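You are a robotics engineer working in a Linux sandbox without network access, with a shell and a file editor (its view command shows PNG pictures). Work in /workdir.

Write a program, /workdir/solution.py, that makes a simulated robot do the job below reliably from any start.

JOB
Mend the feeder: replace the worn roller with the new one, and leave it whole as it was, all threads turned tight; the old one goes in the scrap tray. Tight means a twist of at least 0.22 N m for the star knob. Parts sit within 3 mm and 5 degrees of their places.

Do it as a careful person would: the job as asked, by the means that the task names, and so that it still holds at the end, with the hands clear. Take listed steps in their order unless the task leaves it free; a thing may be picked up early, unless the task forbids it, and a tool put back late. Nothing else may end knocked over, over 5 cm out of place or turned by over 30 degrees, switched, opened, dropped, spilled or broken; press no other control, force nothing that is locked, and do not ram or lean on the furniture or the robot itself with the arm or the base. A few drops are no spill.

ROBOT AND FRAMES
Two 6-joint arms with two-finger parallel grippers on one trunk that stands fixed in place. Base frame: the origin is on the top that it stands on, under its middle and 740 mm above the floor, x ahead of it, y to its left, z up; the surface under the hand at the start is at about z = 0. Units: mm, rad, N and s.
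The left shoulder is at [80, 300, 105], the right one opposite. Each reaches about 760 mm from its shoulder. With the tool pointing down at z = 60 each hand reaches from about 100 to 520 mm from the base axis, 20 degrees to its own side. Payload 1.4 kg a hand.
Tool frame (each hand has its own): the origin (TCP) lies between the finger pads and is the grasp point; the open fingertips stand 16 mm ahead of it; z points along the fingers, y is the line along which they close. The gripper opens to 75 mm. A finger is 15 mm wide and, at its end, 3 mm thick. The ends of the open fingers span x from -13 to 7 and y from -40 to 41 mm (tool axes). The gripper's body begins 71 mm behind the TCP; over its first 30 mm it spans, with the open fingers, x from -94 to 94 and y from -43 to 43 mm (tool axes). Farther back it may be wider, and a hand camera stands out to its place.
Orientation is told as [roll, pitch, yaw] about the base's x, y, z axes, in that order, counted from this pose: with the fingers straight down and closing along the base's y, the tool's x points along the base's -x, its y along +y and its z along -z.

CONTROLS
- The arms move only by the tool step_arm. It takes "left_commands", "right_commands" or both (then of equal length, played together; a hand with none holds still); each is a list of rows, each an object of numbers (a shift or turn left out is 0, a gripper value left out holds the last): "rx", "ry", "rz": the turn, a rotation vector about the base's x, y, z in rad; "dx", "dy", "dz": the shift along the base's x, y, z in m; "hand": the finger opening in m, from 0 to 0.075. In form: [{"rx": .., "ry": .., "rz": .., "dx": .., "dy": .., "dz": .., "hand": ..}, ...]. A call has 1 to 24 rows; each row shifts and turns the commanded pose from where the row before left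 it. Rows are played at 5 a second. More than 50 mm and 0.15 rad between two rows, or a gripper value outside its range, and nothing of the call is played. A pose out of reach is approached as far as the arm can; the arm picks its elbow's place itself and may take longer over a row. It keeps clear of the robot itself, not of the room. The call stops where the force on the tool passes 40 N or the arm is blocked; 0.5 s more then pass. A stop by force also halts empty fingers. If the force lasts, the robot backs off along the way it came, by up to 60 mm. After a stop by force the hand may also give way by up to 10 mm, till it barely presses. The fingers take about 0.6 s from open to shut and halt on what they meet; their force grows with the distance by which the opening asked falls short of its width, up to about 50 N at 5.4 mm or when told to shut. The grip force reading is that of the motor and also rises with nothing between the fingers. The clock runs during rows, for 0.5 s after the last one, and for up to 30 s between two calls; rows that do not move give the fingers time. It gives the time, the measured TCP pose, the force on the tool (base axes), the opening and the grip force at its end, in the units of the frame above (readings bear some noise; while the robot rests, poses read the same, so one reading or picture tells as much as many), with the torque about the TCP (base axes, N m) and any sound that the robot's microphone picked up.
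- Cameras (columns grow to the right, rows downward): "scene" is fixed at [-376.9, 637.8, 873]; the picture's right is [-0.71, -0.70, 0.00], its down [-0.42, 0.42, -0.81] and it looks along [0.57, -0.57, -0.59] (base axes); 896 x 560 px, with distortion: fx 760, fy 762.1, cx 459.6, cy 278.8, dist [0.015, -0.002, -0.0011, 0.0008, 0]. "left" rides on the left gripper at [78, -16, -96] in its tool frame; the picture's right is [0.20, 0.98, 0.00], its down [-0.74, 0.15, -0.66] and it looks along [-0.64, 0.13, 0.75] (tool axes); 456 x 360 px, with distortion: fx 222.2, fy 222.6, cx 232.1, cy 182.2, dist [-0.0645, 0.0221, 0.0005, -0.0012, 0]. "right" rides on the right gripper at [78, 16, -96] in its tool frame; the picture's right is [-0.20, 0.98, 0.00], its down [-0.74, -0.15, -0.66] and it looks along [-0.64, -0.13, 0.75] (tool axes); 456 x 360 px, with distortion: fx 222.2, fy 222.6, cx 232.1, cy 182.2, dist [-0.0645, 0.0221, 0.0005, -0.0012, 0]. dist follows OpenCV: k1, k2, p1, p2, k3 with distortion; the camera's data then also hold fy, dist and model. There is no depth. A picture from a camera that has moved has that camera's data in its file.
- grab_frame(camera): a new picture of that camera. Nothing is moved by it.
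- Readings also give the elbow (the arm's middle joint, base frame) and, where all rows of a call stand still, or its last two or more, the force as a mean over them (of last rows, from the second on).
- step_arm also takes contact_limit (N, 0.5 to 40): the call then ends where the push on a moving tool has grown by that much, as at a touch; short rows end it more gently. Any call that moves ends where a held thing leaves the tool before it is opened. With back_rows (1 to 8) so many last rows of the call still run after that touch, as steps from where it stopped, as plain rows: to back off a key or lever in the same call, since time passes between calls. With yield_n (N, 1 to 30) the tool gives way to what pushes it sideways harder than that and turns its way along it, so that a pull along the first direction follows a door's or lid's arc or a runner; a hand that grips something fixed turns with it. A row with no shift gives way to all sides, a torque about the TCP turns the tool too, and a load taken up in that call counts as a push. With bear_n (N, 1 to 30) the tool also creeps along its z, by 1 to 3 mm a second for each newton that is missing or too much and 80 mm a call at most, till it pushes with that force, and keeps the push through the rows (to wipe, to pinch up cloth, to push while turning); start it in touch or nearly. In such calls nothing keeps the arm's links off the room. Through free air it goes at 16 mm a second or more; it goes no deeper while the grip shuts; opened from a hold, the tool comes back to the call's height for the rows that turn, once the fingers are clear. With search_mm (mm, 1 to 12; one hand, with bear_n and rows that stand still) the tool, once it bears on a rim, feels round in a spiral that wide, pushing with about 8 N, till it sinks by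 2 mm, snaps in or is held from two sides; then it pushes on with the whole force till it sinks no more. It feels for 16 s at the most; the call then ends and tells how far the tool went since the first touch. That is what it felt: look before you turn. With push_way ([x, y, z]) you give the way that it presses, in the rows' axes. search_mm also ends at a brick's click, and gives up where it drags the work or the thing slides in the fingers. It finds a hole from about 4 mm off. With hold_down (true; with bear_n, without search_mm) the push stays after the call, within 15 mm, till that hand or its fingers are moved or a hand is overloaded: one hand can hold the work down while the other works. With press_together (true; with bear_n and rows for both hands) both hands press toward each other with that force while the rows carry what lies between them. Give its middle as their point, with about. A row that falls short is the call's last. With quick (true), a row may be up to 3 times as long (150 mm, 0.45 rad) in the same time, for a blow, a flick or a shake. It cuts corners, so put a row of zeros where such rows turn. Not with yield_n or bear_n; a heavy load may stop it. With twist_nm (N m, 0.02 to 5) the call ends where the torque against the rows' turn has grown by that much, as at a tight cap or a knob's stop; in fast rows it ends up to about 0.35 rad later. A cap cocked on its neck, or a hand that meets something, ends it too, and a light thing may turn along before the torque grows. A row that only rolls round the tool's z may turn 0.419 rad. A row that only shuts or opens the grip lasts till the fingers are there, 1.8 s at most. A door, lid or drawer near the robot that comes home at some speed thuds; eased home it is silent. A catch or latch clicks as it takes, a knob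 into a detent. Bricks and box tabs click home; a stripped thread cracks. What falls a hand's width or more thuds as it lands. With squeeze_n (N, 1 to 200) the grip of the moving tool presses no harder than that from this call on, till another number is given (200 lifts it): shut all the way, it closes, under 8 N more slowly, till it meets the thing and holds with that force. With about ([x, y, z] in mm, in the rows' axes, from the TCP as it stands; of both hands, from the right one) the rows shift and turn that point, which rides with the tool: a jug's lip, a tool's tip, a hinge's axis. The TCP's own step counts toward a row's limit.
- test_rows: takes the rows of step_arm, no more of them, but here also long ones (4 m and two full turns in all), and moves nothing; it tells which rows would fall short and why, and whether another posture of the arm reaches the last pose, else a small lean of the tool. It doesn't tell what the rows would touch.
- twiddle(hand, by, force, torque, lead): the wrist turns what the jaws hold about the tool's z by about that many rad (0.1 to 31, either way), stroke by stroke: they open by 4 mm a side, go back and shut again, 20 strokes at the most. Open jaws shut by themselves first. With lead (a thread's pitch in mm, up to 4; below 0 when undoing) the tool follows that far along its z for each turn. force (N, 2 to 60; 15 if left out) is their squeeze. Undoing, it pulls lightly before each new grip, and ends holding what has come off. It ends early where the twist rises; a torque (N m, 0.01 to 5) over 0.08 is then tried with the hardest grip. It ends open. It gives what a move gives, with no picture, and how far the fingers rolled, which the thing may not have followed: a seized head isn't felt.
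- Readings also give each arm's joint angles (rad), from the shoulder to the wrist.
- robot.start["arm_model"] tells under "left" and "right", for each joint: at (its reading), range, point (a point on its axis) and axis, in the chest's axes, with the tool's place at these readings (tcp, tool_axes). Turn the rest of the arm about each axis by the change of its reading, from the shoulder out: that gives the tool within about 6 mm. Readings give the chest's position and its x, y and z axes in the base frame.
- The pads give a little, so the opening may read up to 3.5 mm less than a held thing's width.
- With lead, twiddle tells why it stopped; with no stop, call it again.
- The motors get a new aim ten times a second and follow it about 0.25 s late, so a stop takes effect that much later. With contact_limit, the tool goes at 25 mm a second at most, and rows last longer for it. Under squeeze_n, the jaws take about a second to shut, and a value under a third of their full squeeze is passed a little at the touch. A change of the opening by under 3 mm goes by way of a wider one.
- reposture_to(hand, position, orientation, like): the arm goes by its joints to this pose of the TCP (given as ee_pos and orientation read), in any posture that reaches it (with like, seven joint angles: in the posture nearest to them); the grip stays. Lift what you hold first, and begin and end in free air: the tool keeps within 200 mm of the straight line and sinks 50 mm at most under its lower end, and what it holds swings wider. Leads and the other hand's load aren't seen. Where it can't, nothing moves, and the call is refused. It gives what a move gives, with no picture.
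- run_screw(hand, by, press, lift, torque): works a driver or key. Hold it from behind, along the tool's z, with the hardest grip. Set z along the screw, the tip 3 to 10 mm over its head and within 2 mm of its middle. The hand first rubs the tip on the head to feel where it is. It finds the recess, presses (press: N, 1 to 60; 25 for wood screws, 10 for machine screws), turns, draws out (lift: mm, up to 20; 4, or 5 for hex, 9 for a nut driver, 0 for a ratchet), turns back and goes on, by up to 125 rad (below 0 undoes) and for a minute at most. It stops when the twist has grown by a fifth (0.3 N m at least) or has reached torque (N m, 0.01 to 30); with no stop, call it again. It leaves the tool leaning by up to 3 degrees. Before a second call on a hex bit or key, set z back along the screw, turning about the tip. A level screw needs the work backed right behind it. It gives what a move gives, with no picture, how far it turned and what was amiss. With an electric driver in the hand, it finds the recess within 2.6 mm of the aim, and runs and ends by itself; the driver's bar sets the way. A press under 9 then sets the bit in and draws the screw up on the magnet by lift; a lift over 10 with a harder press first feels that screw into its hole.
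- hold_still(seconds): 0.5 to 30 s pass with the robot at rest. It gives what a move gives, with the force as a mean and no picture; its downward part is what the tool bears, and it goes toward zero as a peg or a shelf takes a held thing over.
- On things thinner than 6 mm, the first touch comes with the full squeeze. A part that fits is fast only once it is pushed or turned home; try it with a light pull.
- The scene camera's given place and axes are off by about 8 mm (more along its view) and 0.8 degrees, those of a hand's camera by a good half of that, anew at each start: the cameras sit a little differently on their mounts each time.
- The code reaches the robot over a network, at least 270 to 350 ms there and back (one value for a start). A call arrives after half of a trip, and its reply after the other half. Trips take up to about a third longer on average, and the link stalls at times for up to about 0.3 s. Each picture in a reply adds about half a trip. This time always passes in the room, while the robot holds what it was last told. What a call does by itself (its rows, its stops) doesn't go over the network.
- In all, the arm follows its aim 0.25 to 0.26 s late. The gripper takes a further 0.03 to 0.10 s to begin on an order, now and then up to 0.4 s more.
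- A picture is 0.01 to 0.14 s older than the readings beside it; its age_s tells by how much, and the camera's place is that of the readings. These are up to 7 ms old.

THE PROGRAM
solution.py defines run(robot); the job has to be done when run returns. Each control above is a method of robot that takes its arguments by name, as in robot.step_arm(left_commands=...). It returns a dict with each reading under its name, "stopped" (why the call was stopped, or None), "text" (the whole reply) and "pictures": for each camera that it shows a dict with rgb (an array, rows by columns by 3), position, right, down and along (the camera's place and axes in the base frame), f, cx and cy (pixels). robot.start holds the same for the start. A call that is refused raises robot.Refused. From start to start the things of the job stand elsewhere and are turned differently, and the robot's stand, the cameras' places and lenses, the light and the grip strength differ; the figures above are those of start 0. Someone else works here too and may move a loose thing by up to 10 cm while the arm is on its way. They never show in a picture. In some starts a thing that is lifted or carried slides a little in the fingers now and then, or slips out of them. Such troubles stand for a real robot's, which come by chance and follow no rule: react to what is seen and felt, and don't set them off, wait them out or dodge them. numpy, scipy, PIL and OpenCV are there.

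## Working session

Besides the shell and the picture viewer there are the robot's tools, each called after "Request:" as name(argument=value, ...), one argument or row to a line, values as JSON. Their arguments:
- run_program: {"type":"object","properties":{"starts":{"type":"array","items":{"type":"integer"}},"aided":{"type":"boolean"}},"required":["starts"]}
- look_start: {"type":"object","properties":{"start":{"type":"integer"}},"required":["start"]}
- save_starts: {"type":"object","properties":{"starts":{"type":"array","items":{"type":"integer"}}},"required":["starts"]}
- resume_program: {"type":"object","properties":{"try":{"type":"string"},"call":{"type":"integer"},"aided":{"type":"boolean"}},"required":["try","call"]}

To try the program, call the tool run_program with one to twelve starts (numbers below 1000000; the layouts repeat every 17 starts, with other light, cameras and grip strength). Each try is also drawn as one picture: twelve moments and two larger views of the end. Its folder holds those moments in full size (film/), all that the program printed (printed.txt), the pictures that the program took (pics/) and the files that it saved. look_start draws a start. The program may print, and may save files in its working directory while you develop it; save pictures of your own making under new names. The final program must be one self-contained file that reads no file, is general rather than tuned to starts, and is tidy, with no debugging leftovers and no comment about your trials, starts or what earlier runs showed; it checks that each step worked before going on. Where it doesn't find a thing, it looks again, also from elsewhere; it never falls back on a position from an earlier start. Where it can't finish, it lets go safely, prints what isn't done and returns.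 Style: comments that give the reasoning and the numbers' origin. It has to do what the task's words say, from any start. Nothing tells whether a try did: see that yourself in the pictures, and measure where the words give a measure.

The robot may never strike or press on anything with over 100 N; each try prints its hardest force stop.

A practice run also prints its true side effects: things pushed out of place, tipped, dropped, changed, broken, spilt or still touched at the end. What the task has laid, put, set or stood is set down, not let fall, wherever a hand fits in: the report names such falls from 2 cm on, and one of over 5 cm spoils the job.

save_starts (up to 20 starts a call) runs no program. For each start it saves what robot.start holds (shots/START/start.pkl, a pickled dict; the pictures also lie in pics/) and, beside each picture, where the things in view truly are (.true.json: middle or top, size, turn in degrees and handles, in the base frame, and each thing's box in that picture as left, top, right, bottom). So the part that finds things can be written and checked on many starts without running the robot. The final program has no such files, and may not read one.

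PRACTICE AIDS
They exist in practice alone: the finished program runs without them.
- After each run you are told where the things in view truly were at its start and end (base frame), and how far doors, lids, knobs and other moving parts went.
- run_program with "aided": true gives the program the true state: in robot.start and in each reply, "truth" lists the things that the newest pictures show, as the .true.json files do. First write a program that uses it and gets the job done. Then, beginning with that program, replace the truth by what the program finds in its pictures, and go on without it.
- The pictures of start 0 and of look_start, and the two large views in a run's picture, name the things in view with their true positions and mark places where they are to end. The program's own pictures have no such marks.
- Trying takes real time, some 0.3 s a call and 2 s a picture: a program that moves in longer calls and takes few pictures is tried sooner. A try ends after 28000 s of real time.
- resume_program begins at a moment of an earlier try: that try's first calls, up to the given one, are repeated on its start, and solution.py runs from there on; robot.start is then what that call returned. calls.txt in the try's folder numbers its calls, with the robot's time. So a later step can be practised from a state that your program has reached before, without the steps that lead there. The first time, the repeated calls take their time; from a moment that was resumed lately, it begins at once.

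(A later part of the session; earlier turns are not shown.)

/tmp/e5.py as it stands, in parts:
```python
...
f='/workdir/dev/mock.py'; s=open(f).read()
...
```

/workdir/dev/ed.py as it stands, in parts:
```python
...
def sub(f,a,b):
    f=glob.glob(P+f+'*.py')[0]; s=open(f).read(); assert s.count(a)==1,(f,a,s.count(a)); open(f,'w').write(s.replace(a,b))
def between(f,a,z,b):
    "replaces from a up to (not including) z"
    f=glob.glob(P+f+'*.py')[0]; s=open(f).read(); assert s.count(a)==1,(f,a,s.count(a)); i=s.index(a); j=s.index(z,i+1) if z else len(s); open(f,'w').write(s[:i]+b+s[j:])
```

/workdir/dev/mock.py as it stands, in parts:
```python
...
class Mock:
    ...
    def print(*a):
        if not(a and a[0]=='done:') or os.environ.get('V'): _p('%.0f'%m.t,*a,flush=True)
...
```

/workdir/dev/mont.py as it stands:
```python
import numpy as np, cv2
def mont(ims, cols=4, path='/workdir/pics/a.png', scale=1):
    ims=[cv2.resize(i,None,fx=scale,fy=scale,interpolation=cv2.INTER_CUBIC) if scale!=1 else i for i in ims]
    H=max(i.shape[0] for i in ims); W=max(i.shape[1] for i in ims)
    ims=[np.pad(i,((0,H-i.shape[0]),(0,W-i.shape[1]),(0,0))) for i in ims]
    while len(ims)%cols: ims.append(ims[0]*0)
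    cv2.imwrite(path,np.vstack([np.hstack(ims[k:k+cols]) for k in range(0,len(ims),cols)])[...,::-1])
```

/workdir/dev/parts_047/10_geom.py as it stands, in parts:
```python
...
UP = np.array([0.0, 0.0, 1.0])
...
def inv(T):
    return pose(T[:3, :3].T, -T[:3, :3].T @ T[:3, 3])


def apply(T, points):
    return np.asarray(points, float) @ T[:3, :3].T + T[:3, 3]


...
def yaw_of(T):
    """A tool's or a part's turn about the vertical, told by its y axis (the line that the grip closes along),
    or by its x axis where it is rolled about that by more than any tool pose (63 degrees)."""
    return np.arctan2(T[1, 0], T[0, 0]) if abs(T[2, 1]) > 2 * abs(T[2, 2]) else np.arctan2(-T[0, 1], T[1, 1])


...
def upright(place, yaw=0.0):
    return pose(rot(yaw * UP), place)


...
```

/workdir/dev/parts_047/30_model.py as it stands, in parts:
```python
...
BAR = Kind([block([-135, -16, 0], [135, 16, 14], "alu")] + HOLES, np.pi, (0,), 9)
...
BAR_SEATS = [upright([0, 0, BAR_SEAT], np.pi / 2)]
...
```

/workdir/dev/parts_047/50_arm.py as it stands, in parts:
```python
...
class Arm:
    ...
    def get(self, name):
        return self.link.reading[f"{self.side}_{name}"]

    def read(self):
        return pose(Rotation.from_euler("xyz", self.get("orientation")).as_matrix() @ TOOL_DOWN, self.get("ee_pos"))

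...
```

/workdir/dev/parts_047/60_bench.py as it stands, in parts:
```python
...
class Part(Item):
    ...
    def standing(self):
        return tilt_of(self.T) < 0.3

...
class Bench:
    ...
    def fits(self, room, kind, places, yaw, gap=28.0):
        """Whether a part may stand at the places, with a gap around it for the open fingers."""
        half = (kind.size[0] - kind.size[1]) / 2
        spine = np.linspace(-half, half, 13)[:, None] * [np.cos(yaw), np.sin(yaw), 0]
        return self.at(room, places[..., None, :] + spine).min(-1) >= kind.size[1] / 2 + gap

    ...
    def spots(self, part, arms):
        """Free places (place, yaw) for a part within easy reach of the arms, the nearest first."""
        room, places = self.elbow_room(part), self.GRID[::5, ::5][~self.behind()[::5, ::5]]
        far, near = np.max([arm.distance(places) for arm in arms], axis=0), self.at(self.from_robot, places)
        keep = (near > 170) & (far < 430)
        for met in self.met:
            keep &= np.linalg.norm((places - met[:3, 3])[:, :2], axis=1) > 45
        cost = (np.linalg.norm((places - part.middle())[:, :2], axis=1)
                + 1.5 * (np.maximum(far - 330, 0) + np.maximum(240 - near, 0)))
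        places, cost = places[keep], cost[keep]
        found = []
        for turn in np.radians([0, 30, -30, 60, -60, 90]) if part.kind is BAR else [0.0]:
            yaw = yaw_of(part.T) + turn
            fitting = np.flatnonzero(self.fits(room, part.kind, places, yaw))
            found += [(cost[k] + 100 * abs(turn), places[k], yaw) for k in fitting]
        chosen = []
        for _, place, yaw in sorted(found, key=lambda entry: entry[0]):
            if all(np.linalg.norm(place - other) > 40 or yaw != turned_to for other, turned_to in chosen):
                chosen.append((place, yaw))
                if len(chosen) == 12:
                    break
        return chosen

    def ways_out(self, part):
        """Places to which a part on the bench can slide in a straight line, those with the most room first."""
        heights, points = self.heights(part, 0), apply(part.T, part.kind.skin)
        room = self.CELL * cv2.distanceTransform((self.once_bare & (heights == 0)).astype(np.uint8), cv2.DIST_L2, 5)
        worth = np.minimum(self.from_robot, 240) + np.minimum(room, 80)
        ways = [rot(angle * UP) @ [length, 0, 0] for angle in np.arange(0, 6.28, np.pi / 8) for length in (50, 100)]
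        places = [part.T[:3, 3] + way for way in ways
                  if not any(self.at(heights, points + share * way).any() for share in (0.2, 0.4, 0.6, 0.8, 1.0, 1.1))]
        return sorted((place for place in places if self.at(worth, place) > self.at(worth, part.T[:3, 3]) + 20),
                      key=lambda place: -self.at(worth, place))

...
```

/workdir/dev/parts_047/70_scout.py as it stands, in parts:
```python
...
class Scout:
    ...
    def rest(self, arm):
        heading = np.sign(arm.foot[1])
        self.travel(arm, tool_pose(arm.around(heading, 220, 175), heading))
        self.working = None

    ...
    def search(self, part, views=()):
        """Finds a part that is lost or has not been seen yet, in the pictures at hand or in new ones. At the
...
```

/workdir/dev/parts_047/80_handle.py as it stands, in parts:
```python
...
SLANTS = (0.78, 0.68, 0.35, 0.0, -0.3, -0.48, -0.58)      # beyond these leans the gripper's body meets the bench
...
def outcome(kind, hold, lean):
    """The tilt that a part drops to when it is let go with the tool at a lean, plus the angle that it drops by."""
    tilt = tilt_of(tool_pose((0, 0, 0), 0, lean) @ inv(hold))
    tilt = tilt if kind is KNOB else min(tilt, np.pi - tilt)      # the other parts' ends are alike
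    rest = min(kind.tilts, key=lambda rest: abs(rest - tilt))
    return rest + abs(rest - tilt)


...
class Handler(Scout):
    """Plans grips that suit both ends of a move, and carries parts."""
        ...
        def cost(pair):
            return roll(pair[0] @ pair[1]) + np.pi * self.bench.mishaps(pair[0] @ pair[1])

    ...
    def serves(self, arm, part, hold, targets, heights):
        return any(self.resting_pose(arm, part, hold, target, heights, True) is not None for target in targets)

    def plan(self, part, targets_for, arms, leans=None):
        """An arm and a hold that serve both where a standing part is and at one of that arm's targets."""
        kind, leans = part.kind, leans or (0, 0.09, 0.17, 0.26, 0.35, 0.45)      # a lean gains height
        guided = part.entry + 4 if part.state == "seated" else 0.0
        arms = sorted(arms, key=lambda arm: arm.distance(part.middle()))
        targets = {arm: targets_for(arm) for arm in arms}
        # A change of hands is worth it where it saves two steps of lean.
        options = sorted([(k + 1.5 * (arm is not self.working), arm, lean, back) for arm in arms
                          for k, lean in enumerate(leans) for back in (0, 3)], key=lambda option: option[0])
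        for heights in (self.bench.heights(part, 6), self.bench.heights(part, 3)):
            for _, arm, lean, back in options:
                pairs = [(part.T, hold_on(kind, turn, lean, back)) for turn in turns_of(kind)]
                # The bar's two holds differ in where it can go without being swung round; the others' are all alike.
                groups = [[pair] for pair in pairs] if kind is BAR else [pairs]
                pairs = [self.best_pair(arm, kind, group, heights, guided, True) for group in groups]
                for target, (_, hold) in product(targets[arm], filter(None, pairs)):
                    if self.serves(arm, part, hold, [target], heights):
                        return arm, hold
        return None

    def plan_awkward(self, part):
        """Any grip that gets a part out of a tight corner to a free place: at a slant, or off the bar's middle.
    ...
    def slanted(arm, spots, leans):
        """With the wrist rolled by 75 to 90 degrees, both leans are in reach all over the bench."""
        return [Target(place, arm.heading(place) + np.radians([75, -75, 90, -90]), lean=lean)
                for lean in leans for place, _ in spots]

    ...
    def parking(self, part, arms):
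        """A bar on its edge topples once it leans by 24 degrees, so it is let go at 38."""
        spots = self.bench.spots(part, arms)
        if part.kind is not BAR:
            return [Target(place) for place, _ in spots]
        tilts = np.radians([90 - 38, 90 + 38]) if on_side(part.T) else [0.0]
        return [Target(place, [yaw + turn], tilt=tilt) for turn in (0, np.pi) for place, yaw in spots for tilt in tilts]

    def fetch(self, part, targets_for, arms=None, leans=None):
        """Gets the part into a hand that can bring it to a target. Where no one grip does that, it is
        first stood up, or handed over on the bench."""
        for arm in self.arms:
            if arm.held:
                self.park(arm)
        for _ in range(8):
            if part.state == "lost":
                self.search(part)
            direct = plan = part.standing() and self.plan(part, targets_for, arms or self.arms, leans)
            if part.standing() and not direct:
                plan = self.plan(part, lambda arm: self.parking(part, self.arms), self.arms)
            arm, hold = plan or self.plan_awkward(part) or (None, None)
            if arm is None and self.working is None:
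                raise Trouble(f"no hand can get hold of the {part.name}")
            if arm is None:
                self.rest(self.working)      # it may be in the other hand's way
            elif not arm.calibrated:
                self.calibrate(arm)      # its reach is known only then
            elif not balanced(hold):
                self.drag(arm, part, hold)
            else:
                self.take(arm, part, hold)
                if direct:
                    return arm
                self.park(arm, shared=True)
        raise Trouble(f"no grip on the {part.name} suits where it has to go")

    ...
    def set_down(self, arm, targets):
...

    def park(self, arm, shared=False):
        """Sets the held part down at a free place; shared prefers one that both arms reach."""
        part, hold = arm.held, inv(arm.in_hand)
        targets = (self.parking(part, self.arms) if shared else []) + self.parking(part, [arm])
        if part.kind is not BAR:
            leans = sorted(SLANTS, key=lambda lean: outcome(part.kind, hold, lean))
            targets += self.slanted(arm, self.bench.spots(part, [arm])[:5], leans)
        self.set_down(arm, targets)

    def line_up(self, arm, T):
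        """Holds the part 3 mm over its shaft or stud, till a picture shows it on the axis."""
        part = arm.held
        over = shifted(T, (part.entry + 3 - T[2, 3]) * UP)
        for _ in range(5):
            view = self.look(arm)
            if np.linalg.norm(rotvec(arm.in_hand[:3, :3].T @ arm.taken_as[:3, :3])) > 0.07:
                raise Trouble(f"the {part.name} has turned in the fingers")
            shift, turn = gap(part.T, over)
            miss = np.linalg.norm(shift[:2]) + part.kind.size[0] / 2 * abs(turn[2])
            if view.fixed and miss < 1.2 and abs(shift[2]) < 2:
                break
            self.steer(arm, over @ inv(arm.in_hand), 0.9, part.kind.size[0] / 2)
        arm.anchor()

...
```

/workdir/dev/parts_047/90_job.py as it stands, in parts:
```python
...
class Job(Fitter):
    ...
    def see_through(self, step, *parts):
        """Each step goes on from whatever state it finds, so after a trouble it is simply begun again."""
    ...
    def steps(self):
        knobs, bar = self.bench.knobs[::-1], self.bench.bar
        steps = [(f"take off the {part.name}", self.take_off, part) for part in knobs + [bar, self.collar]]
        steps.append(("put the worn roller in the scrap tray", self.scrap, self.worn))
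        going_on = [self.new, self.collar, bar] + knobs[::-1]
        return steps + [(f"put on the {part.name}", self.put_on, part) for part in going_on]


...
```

View /workdir/pics/a.png

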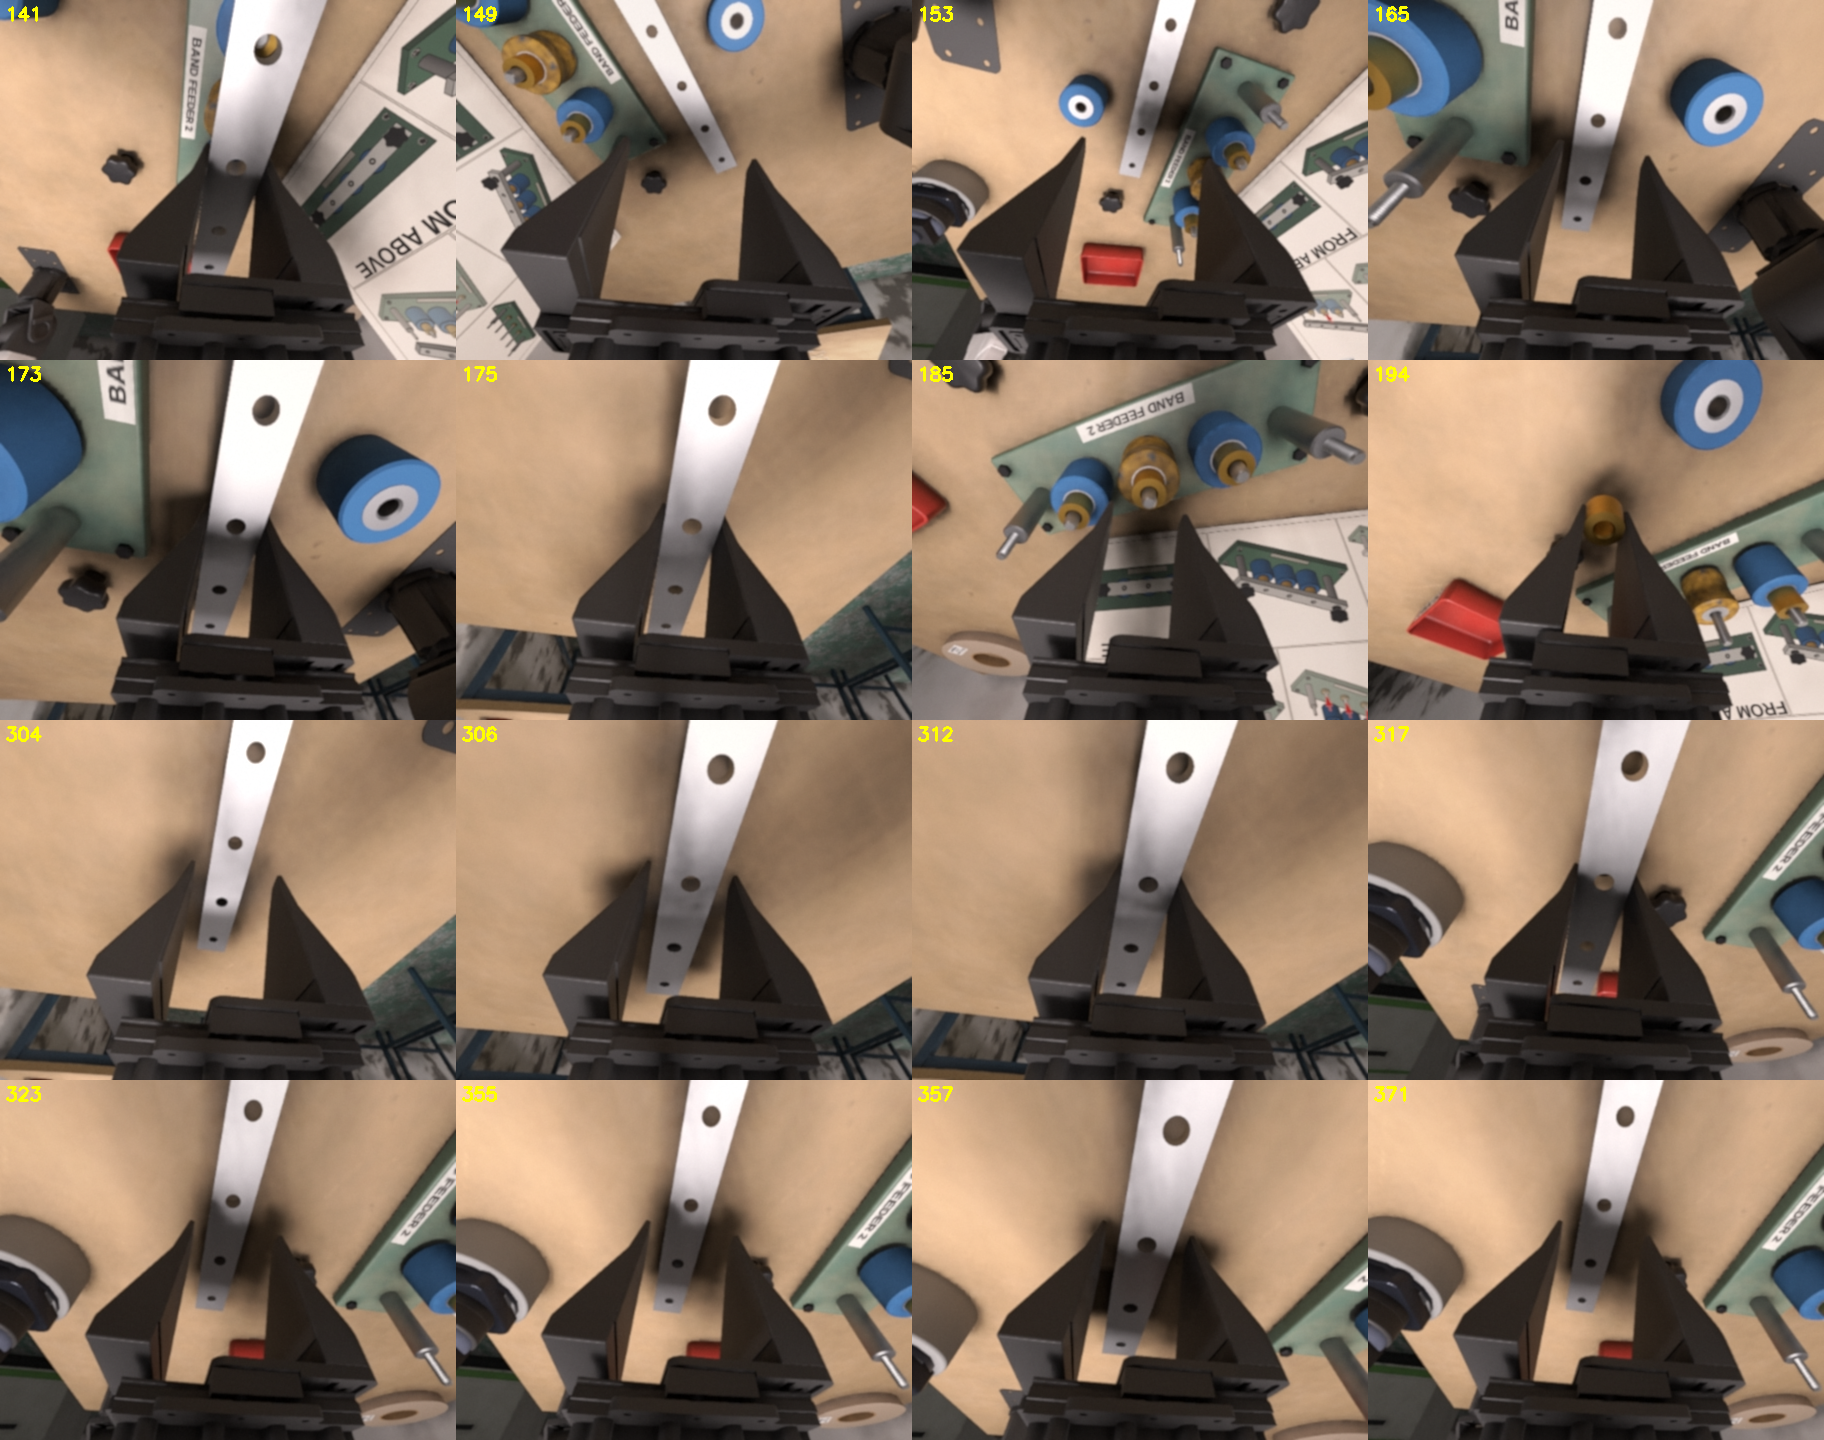

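```bash
cd /workdir; cat dev/lib.py dev/spy.py | cut -c1-220; cat > dev/t_relay.py <<'EOF'
# usage: t_relay.py layout step(bar|new|collar|knob) n seed : part teleported to random standing poses, then put on
import sys,os
src=open('/workdir/dev/mock.py').read().split("if __name__")[0]; exec(src)
lay,what,n,seed=int(sys.argv[1]),sys.argv[2],int(sys.argv[3]),int(sys.argv[4])
m=Mock(lay,seed); job=Job(m); job.see_through(job.survey); steps=job.steps()
k={'worn':4,'new':5,'collar':6,'bar':7,'knob':8}[what]
for s in steps[:k]: job.see_through(*s[1:])
part=steps[k][2]; o={p.name:p for p in m.objs}[{'worn':'worn','new':'new','collar':'collar1','bar':'bar','knob':'knob0'}[what]]
job.rest(job.working)
D=m.F@inv(job.bench.frame.T)
rng=np.random.default_rng(seed*1000+lay)
for i in range(n):
    while True:
        T=upright([rng.uniform(60,440),rng.uniform(-560,560),0],rng.uniform(-np.pi,np.pi)); P=apply(T,o.kind.skin); l=apply(inv(m.F),P)
        if np.linalg.norm(T[:2,3]-m.F[:2,3])>480: continue
        if ((l[:,0]>-62)&(abs(l[:,1])<155)).any() or l[:,0].max()>40: continue
        if any(np.linalg.norm((P[:,None]-apply(p.T,p.kind.skin)[::3])[...,:2],axis=2).min()<15 for p in m.objs if p is not o and p.on is None): continue
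        if np.abs(apply(inv(m.objs[-1].T),P)[:,:2]).max(1).min()<70: continue
        if np.linalg.norm(P[:,None,:2]-[[60,300],[60,-300],[0,0]],axis=2).min()>75 and min(np.linalg.norm(T[:2,3]-[60,y]) for y in(-300,300))>130: break
    if os.environ.get('ONLY') and i!=int(os.environ['ONLY']): continue
    sys.stdout.flush()
    if os.fork()==0:
        o.T=T; o.on=None; part.T=inv(D)@T; part.state='loose'; t0,c0,k0=m.t,time.time(),getattr(m,'tests',0); takes=[0]; f=Handler.take
        def take(s,*a):
            takes[0]+=1
            if takes[0]>6: raise KeyboardInterrupt
            return f(s,*a)
        Handler.take=take
        if os.environ.get('V'): exec(open('/workdir/dev/spy.py').read())
        try: job.see_through(*steps[k][1:]); r='ok'
        except Trouble as e: r='GAVE UP'
        except KeyboardInterrupt: r='LOOP'
        if what=='bar' and r=='ok' and o.T[:3,0]@(m.F@BAR_SEATS[0])[:3,0]<0: r='turned'
        print('R',lay,what,i,T[:2,3].round(),round(np.degrees(yaw_of(T))),r,'takes',takes[0],'tests',getattr(m,'tests',0)-k0,'sim %.0f cpu %.0f'%(m.t-t0,time.time()-c0),flush=True); os._exit(0)
    os.wait()
EOF
(timeout 400 python3 dev/t_relay.py 15 bar 14 1 > /tmp/mk/r0_15.txt 2>&1 & timeout 400 python3 dev/t_relay.py 9 bar 14 1 > /tmp/mk/r0_9.txt 2>&1; wait); cat /tmp/mk/r0_*.txt | cut -c1-150
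```

```text
import glob,time,pickle,json,sys
sys.path.insert(0,'/workdir/dev')
for _f in sorted(glob.glob('/workdir/dev/parts/*.py')): exec(compile(open(_f).read(),_f,'exec'))
from mont import *
np.set_printoptions(precision=2,suppress=True,linewidth=200)
_bench={}
def mkview(pic,key=None):
    v=View(pic); raw=log_colour(v.rgb); b=bench_colour(v,raw)
    if b is None: b=_bench[key]
    _bench[key]=b; v.colour=(raw-b).astype(np.float32); v.bench=b; return v
def thing(truth,name,near=None):
    c=[t for t in truth if t['name']==name and 'centre' in t]
    if near is not None: c.sort(key=lambda t:np.linalg.norm(np.array(t['centre'])[:2]-np.array(near)[:2]))
    return c[0] if c else None
def draw(v,targets,items,k=1,gamma=0.7):
    a=cv2.resize((255*(v.rgb/255.)**gamma).astype('uint8'),None,fx=k,fy=k,interpolation=cv2.INTER_CUBIC)
    e=visible_edges(v,targets,items,2.5) if targets else None
    if e is not None:
        off,found=find_edges(v,e[1],e[2],e[3],2)
        for u,g in zip(e[1],found&(np.abs(off)<1)): cv2.circle(a,tuple(((u+0.5)*k-0.5).round().astype(int).tolist()),0 if k<3 else 1,(0,255,0) if g else (255,0,0),-1)
    return a
LAY={0:((370,-50),(387,272),(395,-341)),1:((370,50),(203,98),(246,-147)),2:((370,300),(324,503),(226,122)),3:((270,300),(126,509),(193,38)),4:((320,250),(202,508),(166,39)),5:((370,50),(357,286),(206,-167)),6:((370,250),
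def load(run):
    f=open(f'/workdir/runs/{run}/log.pkl','rb'); L=[]
    try:
        while True: L.append(pickle.load(f))
    except EOFError: pass
    pic=None
    for e in L:
        if e['what']=='call' and e['name']=='grab_frame': pic=e['reply']['pictures']; tr=e['reply'].get('truth')
        if e['what']=='look': e['pic']=pic[e['side']]; e['truth']=tr
    return L
def look_at(L,n):
    e=[e for e in L if e['what']=='look' and e['n']==n][0]; v=mkview(e['pic'],e['side']); v.T=e['T']
    items=[Item('feeder',FRAME,e['frame'])]+[Item('held' if st=='held' else nm,globals()[k].solids,T) for nm,k,st,T in e['parts'] if st!='lost']
    return e,v,items,gripper_items(e['tool'],e['width'])
def calls(L,a,b):
    for e in L:
        if e['what']=='call' and a<=e['n']<=b and e['name']=='step_arm':
            k=e['args']; h='left' if 'left_commands' in k else 'right'; rows=k[h+'_commands']; r=e['reply']
            print(e['n'],h,len(rows),{x:y for x,y in k.items() if 'comm' not in x},'d',np.round([1000*sum(w.get(x,0) for w in rows) for x in('dx','dy','dz')],1),'rz%.0f'%np.degrees(sum(w.get('rz',0) for w in rows)),
                  '->',r[h+'_ee_pos'],np.degrees(r[h+'_orientation']).round(1),'F',r[h+'_contact_force'],'M',r[h+'_ft_torque'],'w',r[h+'_width'],(r['stopped'] or '')[:40])
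def state(run,n):
    "the job as the wrapper pickled it, without a robot"
    KINDS={k:v for k,v in globals().items() if isinstance(v,Kind)}
    SH={**KINDS,**{k+'.solids':v.solids for k,v in KINDS.items()},'FRAME':FRAME,'robot':None}
    class Un(pickle.Unpickler):
        def persistent_load(s,k): return SH[k]
        def find_class(s,m,k): return globals()[k] if m=='sol' else super().find_class(m,k)
    SH['first']=Un(open(f'/workdir/runs/{run}/first.pkl','rb')).load()
    job=Job.__new__(Job); job.__dict__.update(Un(open(f'/workdir/runs/{run}/state_{n}.pkl','rb')).load()[1]); return job
def view_at(job,L,n):
    "picture n of the log, as the job would have had it"
    c=[e for e in L if e['what']=='call' and e['n']<=n]; job.link.reading=[e for e in c if e['name']!='grab_frame'][-1]['reply']
    cam=c[-1]['args']['camera']; v=job.link.view(cam,c[-1]['reply']['pictures'][cam])
    if cam=='scene': v.robot=job.own_parts(); return job.trued(v)
    e=[e for e in L if e['what']=='look' and e['n']==n][0]; a=job.arms[cam=='right']; a.errors=e['errors']; a.last_fix=a.read(); v.T=e['T']; v.robot=job.own_parts(); return v
# development only: traces the job's steps
import functools
def _brief(x):
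    if isinstance(x,Arm): return x.side
    if isinstance(x,Item): return x.name
    if isinstance(x,np.ndarray) and x.shape==(4,4): return f'<{x[:3,3].round(1).tolist()} y{np.degrees(yaw_of(x)):.0f} t{np.degrees(min(tilt_of(x),np.pi-tilt_of(x))):.0f}>'
    if isinstance(x,Winder): return f'W({x.arm.side},{x.lean},{np.degrees(x.half):.0f})'
    if isinstance(x,(tuple,)): return '('+','.join(_brief(y) for y in x)+')'
    if isinstance(x,(float,np.floating)): return f'{x:.2f}'
    if isinstance(x,(int,bool,str,np.bool_)) or x is None: return str(x)
    if isinstance(x,np.ndarray) and x.size<7: return str(x.round(1))
    return '_'
def _trace(cls,name,extra=None):
    f=getattr(cls,name)
    @functools.wraps(f)
    def g(self,*a,**k):
        t=time.process_time(); r=f(self,*a,**k)
        print('  ',name,*[_brief(x) for x in a],'->',_brief(r),extra(self,r,*a) if extra else '','%.1fs'%(time.process_time()-t) if time.process_time()-t>1.5 else '')
        return r
    setattr(cls,name,g)
for c,ns in ((Scout,'calibrate search locate inspect track'),(Handler,'plan plan_awkward drag take put insert ease push_to line_up feel_around carry'),(Fitter,'winder sight_knob start_thread'),(Winder,'pulls_off wring'))
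    for n in ns.split(): _trace(c,n)
R 15 bar 0 [197. 120.] 51 ok takes 1 tests 1 sim 29 cpu 4
R 15 bar 1 [194. 217.] -67 LOOP takes 7 tests 156 sim 195 cpu 29
R 15 bar 2 [106. 504.] 63 ok takes 2 tests 19 sim 62 cpu 9
R 15 bar 3 [226. 146.] 75 ok takes 1 tests 0 sim 27 cpu 5
R 15 bar 4 [ 179. -244.] -24 ok takes 2 tests 36 sim 96 cpu 14
R 15 bar 5 [250. 526.] 174 ok takes 1 tests 0 sim 27 cpu 4
R 15 bar 6 [  85. -110.] -155 ok takes 1 tests 4 sim 34 cpu 6
R 15 bar 7 [203.  97.] -116 LOOP takes 7 tests 152 sim 196 cpu 23
R 15 bar 8 [ 149. -129.] -63 LOOP takes 7 tests 218 sim 238 cpu 25
R 15 bar 9 [259. 408.] -148 ok takes 1 tests 1 sim 25 cpu 4
R 15 bar 10 [208. 479.] -49 ok takes 1 tests 0 sim 29 cpu 5
R 15 bar 11 [113. 478.] 102 ok takes 2 tests 19 sim 68 cpu 8
R 15 bar 12 [214.  51.] -96 LOOP takes 7 tests 187 sim 207 cpu 23
R 15 bar 13 [226. 398.] 117 ok takes 1 tests 2 sim 27 cpu 3
R 9 bar 0 [118. 484.] -159 ok takes 1 tests 1 sim 25 cpu 5
R 9 bar 1 [235. 482.] -90 ok takes 1 tests 0 sim 27 cpu 5
R 9 bar 2 [ 222. -145.] -20 ok takes 1 tests 0 sim 34 cpu 6
R 9 bar 3 [ 80. 503.] 2 ok takes 1 tests 2 sim 26 cpu 4
R 9 bar 4 [206. 454.] 65 ok takes 1 tests 1 sim 25 cpu 4
R 9 bar 5 [197. 501.] -142 ok takes 1 tests 0 sim 25 cpu 4
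R 9 bar 6 [ 95. 520.] 17 ok takes 1 tests 0 sim 24 cpu 4
R 9 bar 7 [ 63. 536.] -152 ok takes 1 tests 0 sim 25 cpu 3
R 9 bar 8 [114. 478.] 102 ok takes 1 tests 1 sim 25 cpu 3
   MOCK t=376 OUT of reach [ 292.01 -153.07   73.54]
R 9 bar 9 [ 290. -156.] 76 ok takes 1 tests 0 sim 34 cpu 4
R 9 bar 10 [267. -56.] -120 ok takes 1 tests 0 sim 34 cpu 4
R 9 bar 11 [243. 498.] 85 ok takes 1 tests 0 sim 23 cpu 4
R 9 bar 12 [ 73. 164.] 5 ok takes 1 tests 2 sim 31 cpu 5
   MOCK t=376 OUT of reach [ 199.91 -135.3    71.79]
R 9 bar 13 [ 198. -129.] -123 ok takes 1 tests 3 sim 38 cpu 5
```

```bash
cd /workdir; cat > /tmp/e1.py <<'EOF'
exec(open('/workdir/dev/ed.py').read())
between('60','''        places, cost = places[keep], cost[keep]
''','''    def ways_out(''','''        places, cost = places[keep], cost[keep]
        turns, most = (np.radians([0, 30, -30, 60, -60, 90]), 5) if part.kind is BAR else ([0.0], 12)
        found = []
        for turn in turns:
            yaw, chosen = yaw_of(part.T) + turn, []
            for k in sorted(np.flatnonzero(self.fits(room, part.kind, places, yaw)), key=lambda k: cost[k]):
                if len(chosen) < most and np.all(np.linalg.norm(places[chosen] - places[k], axis=1) > 40):
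                    chosen.append(k)
            found += [(cost[k] + 100 * abs(turn), places[k], yaw) for k in chosen]
        return [(place, yaw) for _, place, yaw in sorted(found, key=lambda entry: entry[0])]

''')
sub('80','''    def plan(self, part, targets_for, arms, leans=None):
''','''    def plan(self, part, targets_for, arms, leans=None, wanted=lambda target: True):
''')
sub('80','''                    if self.serves(arm, part, hold, [target], heights):
                        return arm, hold
        return None

    def plan_awkward(''','''                    if self.serves(arm, part, hold, [target], heights) and wanted(target):
                        return arm, hold
        return None

    def plan_relay(self, part, plan_on):
        """A grip and the places for a change of grip: one from which the plan goes on, else any that both arms
        reach. To be turned round, the bar has to lie so that the wrist can take it either way."""
        was, shared, goes_on = (part.T, part.state), self.parking(part, self.arms), {}

        def leads_on(target):
            if target not in goes_on:
                try:
                    part.T, part.state = upright(target.place, target.yaws[0]), "loose"
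                    goes_on[target] = plan_on()
                finally:
                    part.T, part.state = was
            return goes_on[target]

        plan = self.plan(part, lambda arm: shared + self.parking(part, [arm]), self.arms, wanted=leads_on)
        if plan:
            return plan, list(filter(goes_on.get, goes_on))
        plan = self.plan(part, lambda arm: shared, self.arms)
        return plan, plan and shared

    def plan_awkward(''')
between('80','''        for _ in range(8):
            if part.state == "lost":
                self.search(part)
            direct = plan''','''            arm, hold = plan or''','''        plan_on = partial(self.plan, part, targets_for, arms or self.arms, leans)
        for _ in range(8):
            if part.state == "lost":
                self.search(part)
            direct = part.standing() and plan_on()
            plan, relay = self.plan_relay(part, plan_on) if part.standing() and not direct else (direct, None)
''')
sub('80','''                self.park(arm, shared=True)
''','''                self.set_down(arm, relay or self.free_places(arm))
''')
between('80','''    def park(self, arm, shared=False):''','''    def line_up(''','''    def free_places(self, arm):
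        """Where the held part can be set down: upright if the grip allows it, else at a slant."""
        part, hold = arm.held, inv(arm.in_hand)
        targets = self.parking(part, [arm])
        if part.kind is not BAR:
            leans = sorted(SLANTS, key=lambda lean: outcome(part.kind, hold, lean))
            targets += self.slanted(arm, self.bench.spots(part, [arm])[:5], leans)
        return targets

    def park(self, arm):
        self.set_down(arm, self.free_places(arm))

''')
EOF
python3 /tmp/e1.py; head -30 dev/parts/10_geom.py; grep -n "def fetch" -A32 dev/parts/80_handle.py
```

```text
from itertools import chain, combinations, product

import numpy as np
import cv2
from scipy.spatial import ConvexHull
from scipy.spatial.distance import cdist
from scipy.spatial.transform import Rotation

# ---------------------------------------------------------------- poses (4x4, mm and rad)

UP = np.array([0.0, 0.0, 1.0])
TOOL_DOWN = np.diag([-1.0, 1.0, -1.0])      # the tool's axes at orientation [0, 0, 0]


def rot(vector):
    return cv2.Rodrigues(np.asarray(vector, float))[0]


def rotvec(matrix):
    return Rotation.from_matrix(matrix).as_rotvec()


def pose(axes=None, place=(0, 0, 0)):
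    T = np.eye(4)
    if axes is not None:
        T[:3, :3] = axes
    T[:3, 3] = place
    return T


189:    def fetch(self, part, targets_for, arms=None, leans=None):
190-        """Gets the part into a hand that can bring it to a target. Where no one grip does that, it is
191-        first stood up, or handed over on the bench."""
192-        for arm in self.arms:
193-            if arm.held:
194-                self.park(arm)
195-        plan_on = partial(self.plan, part, targets_for, arms or self.arms, leans)
196-        for _ in range(8):
197-            if part.state == "lost":
198-                self.search(part)
199-            direct = part.standing() and plan_on()
200-            plan, relay = self.plan_relay(part, plan_on) if part.standing() and not direct else (direct, None)
201-            arm, hold = plan or self.plan_awkward(part) or (None, None)
202-            if arm is None and self.working is None:
203-                raise Trouble(f"no hand can get hold of the {part.name}")
204-            if arm is None:
205-                self.rest(self.working)      # it may be in the other hand's way
206-            elif not arm.calibrated:
207-                self.calibrate(arm)      # its reach is known only then
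208-            elif not balanced(hold):
209-                self.drag(arm, part, hold)
210-            else:
211-                self.take(arm, part, hold)
212-                if direct:
213-                    return arm
214-                self.set_down(arm, relay or self.free_places(arm))
215-        raise Trouble(f"no grip on the {part.name} suits where it has to go")
216-
217-    # -- doing
218-
219-    def steer(self, arm, goal, within, lever=0.0):
220-        """Small moves till the tool is at the goal; a turn counts as the way it makes at the lever's end."""
221-        for _ in range(4):
```

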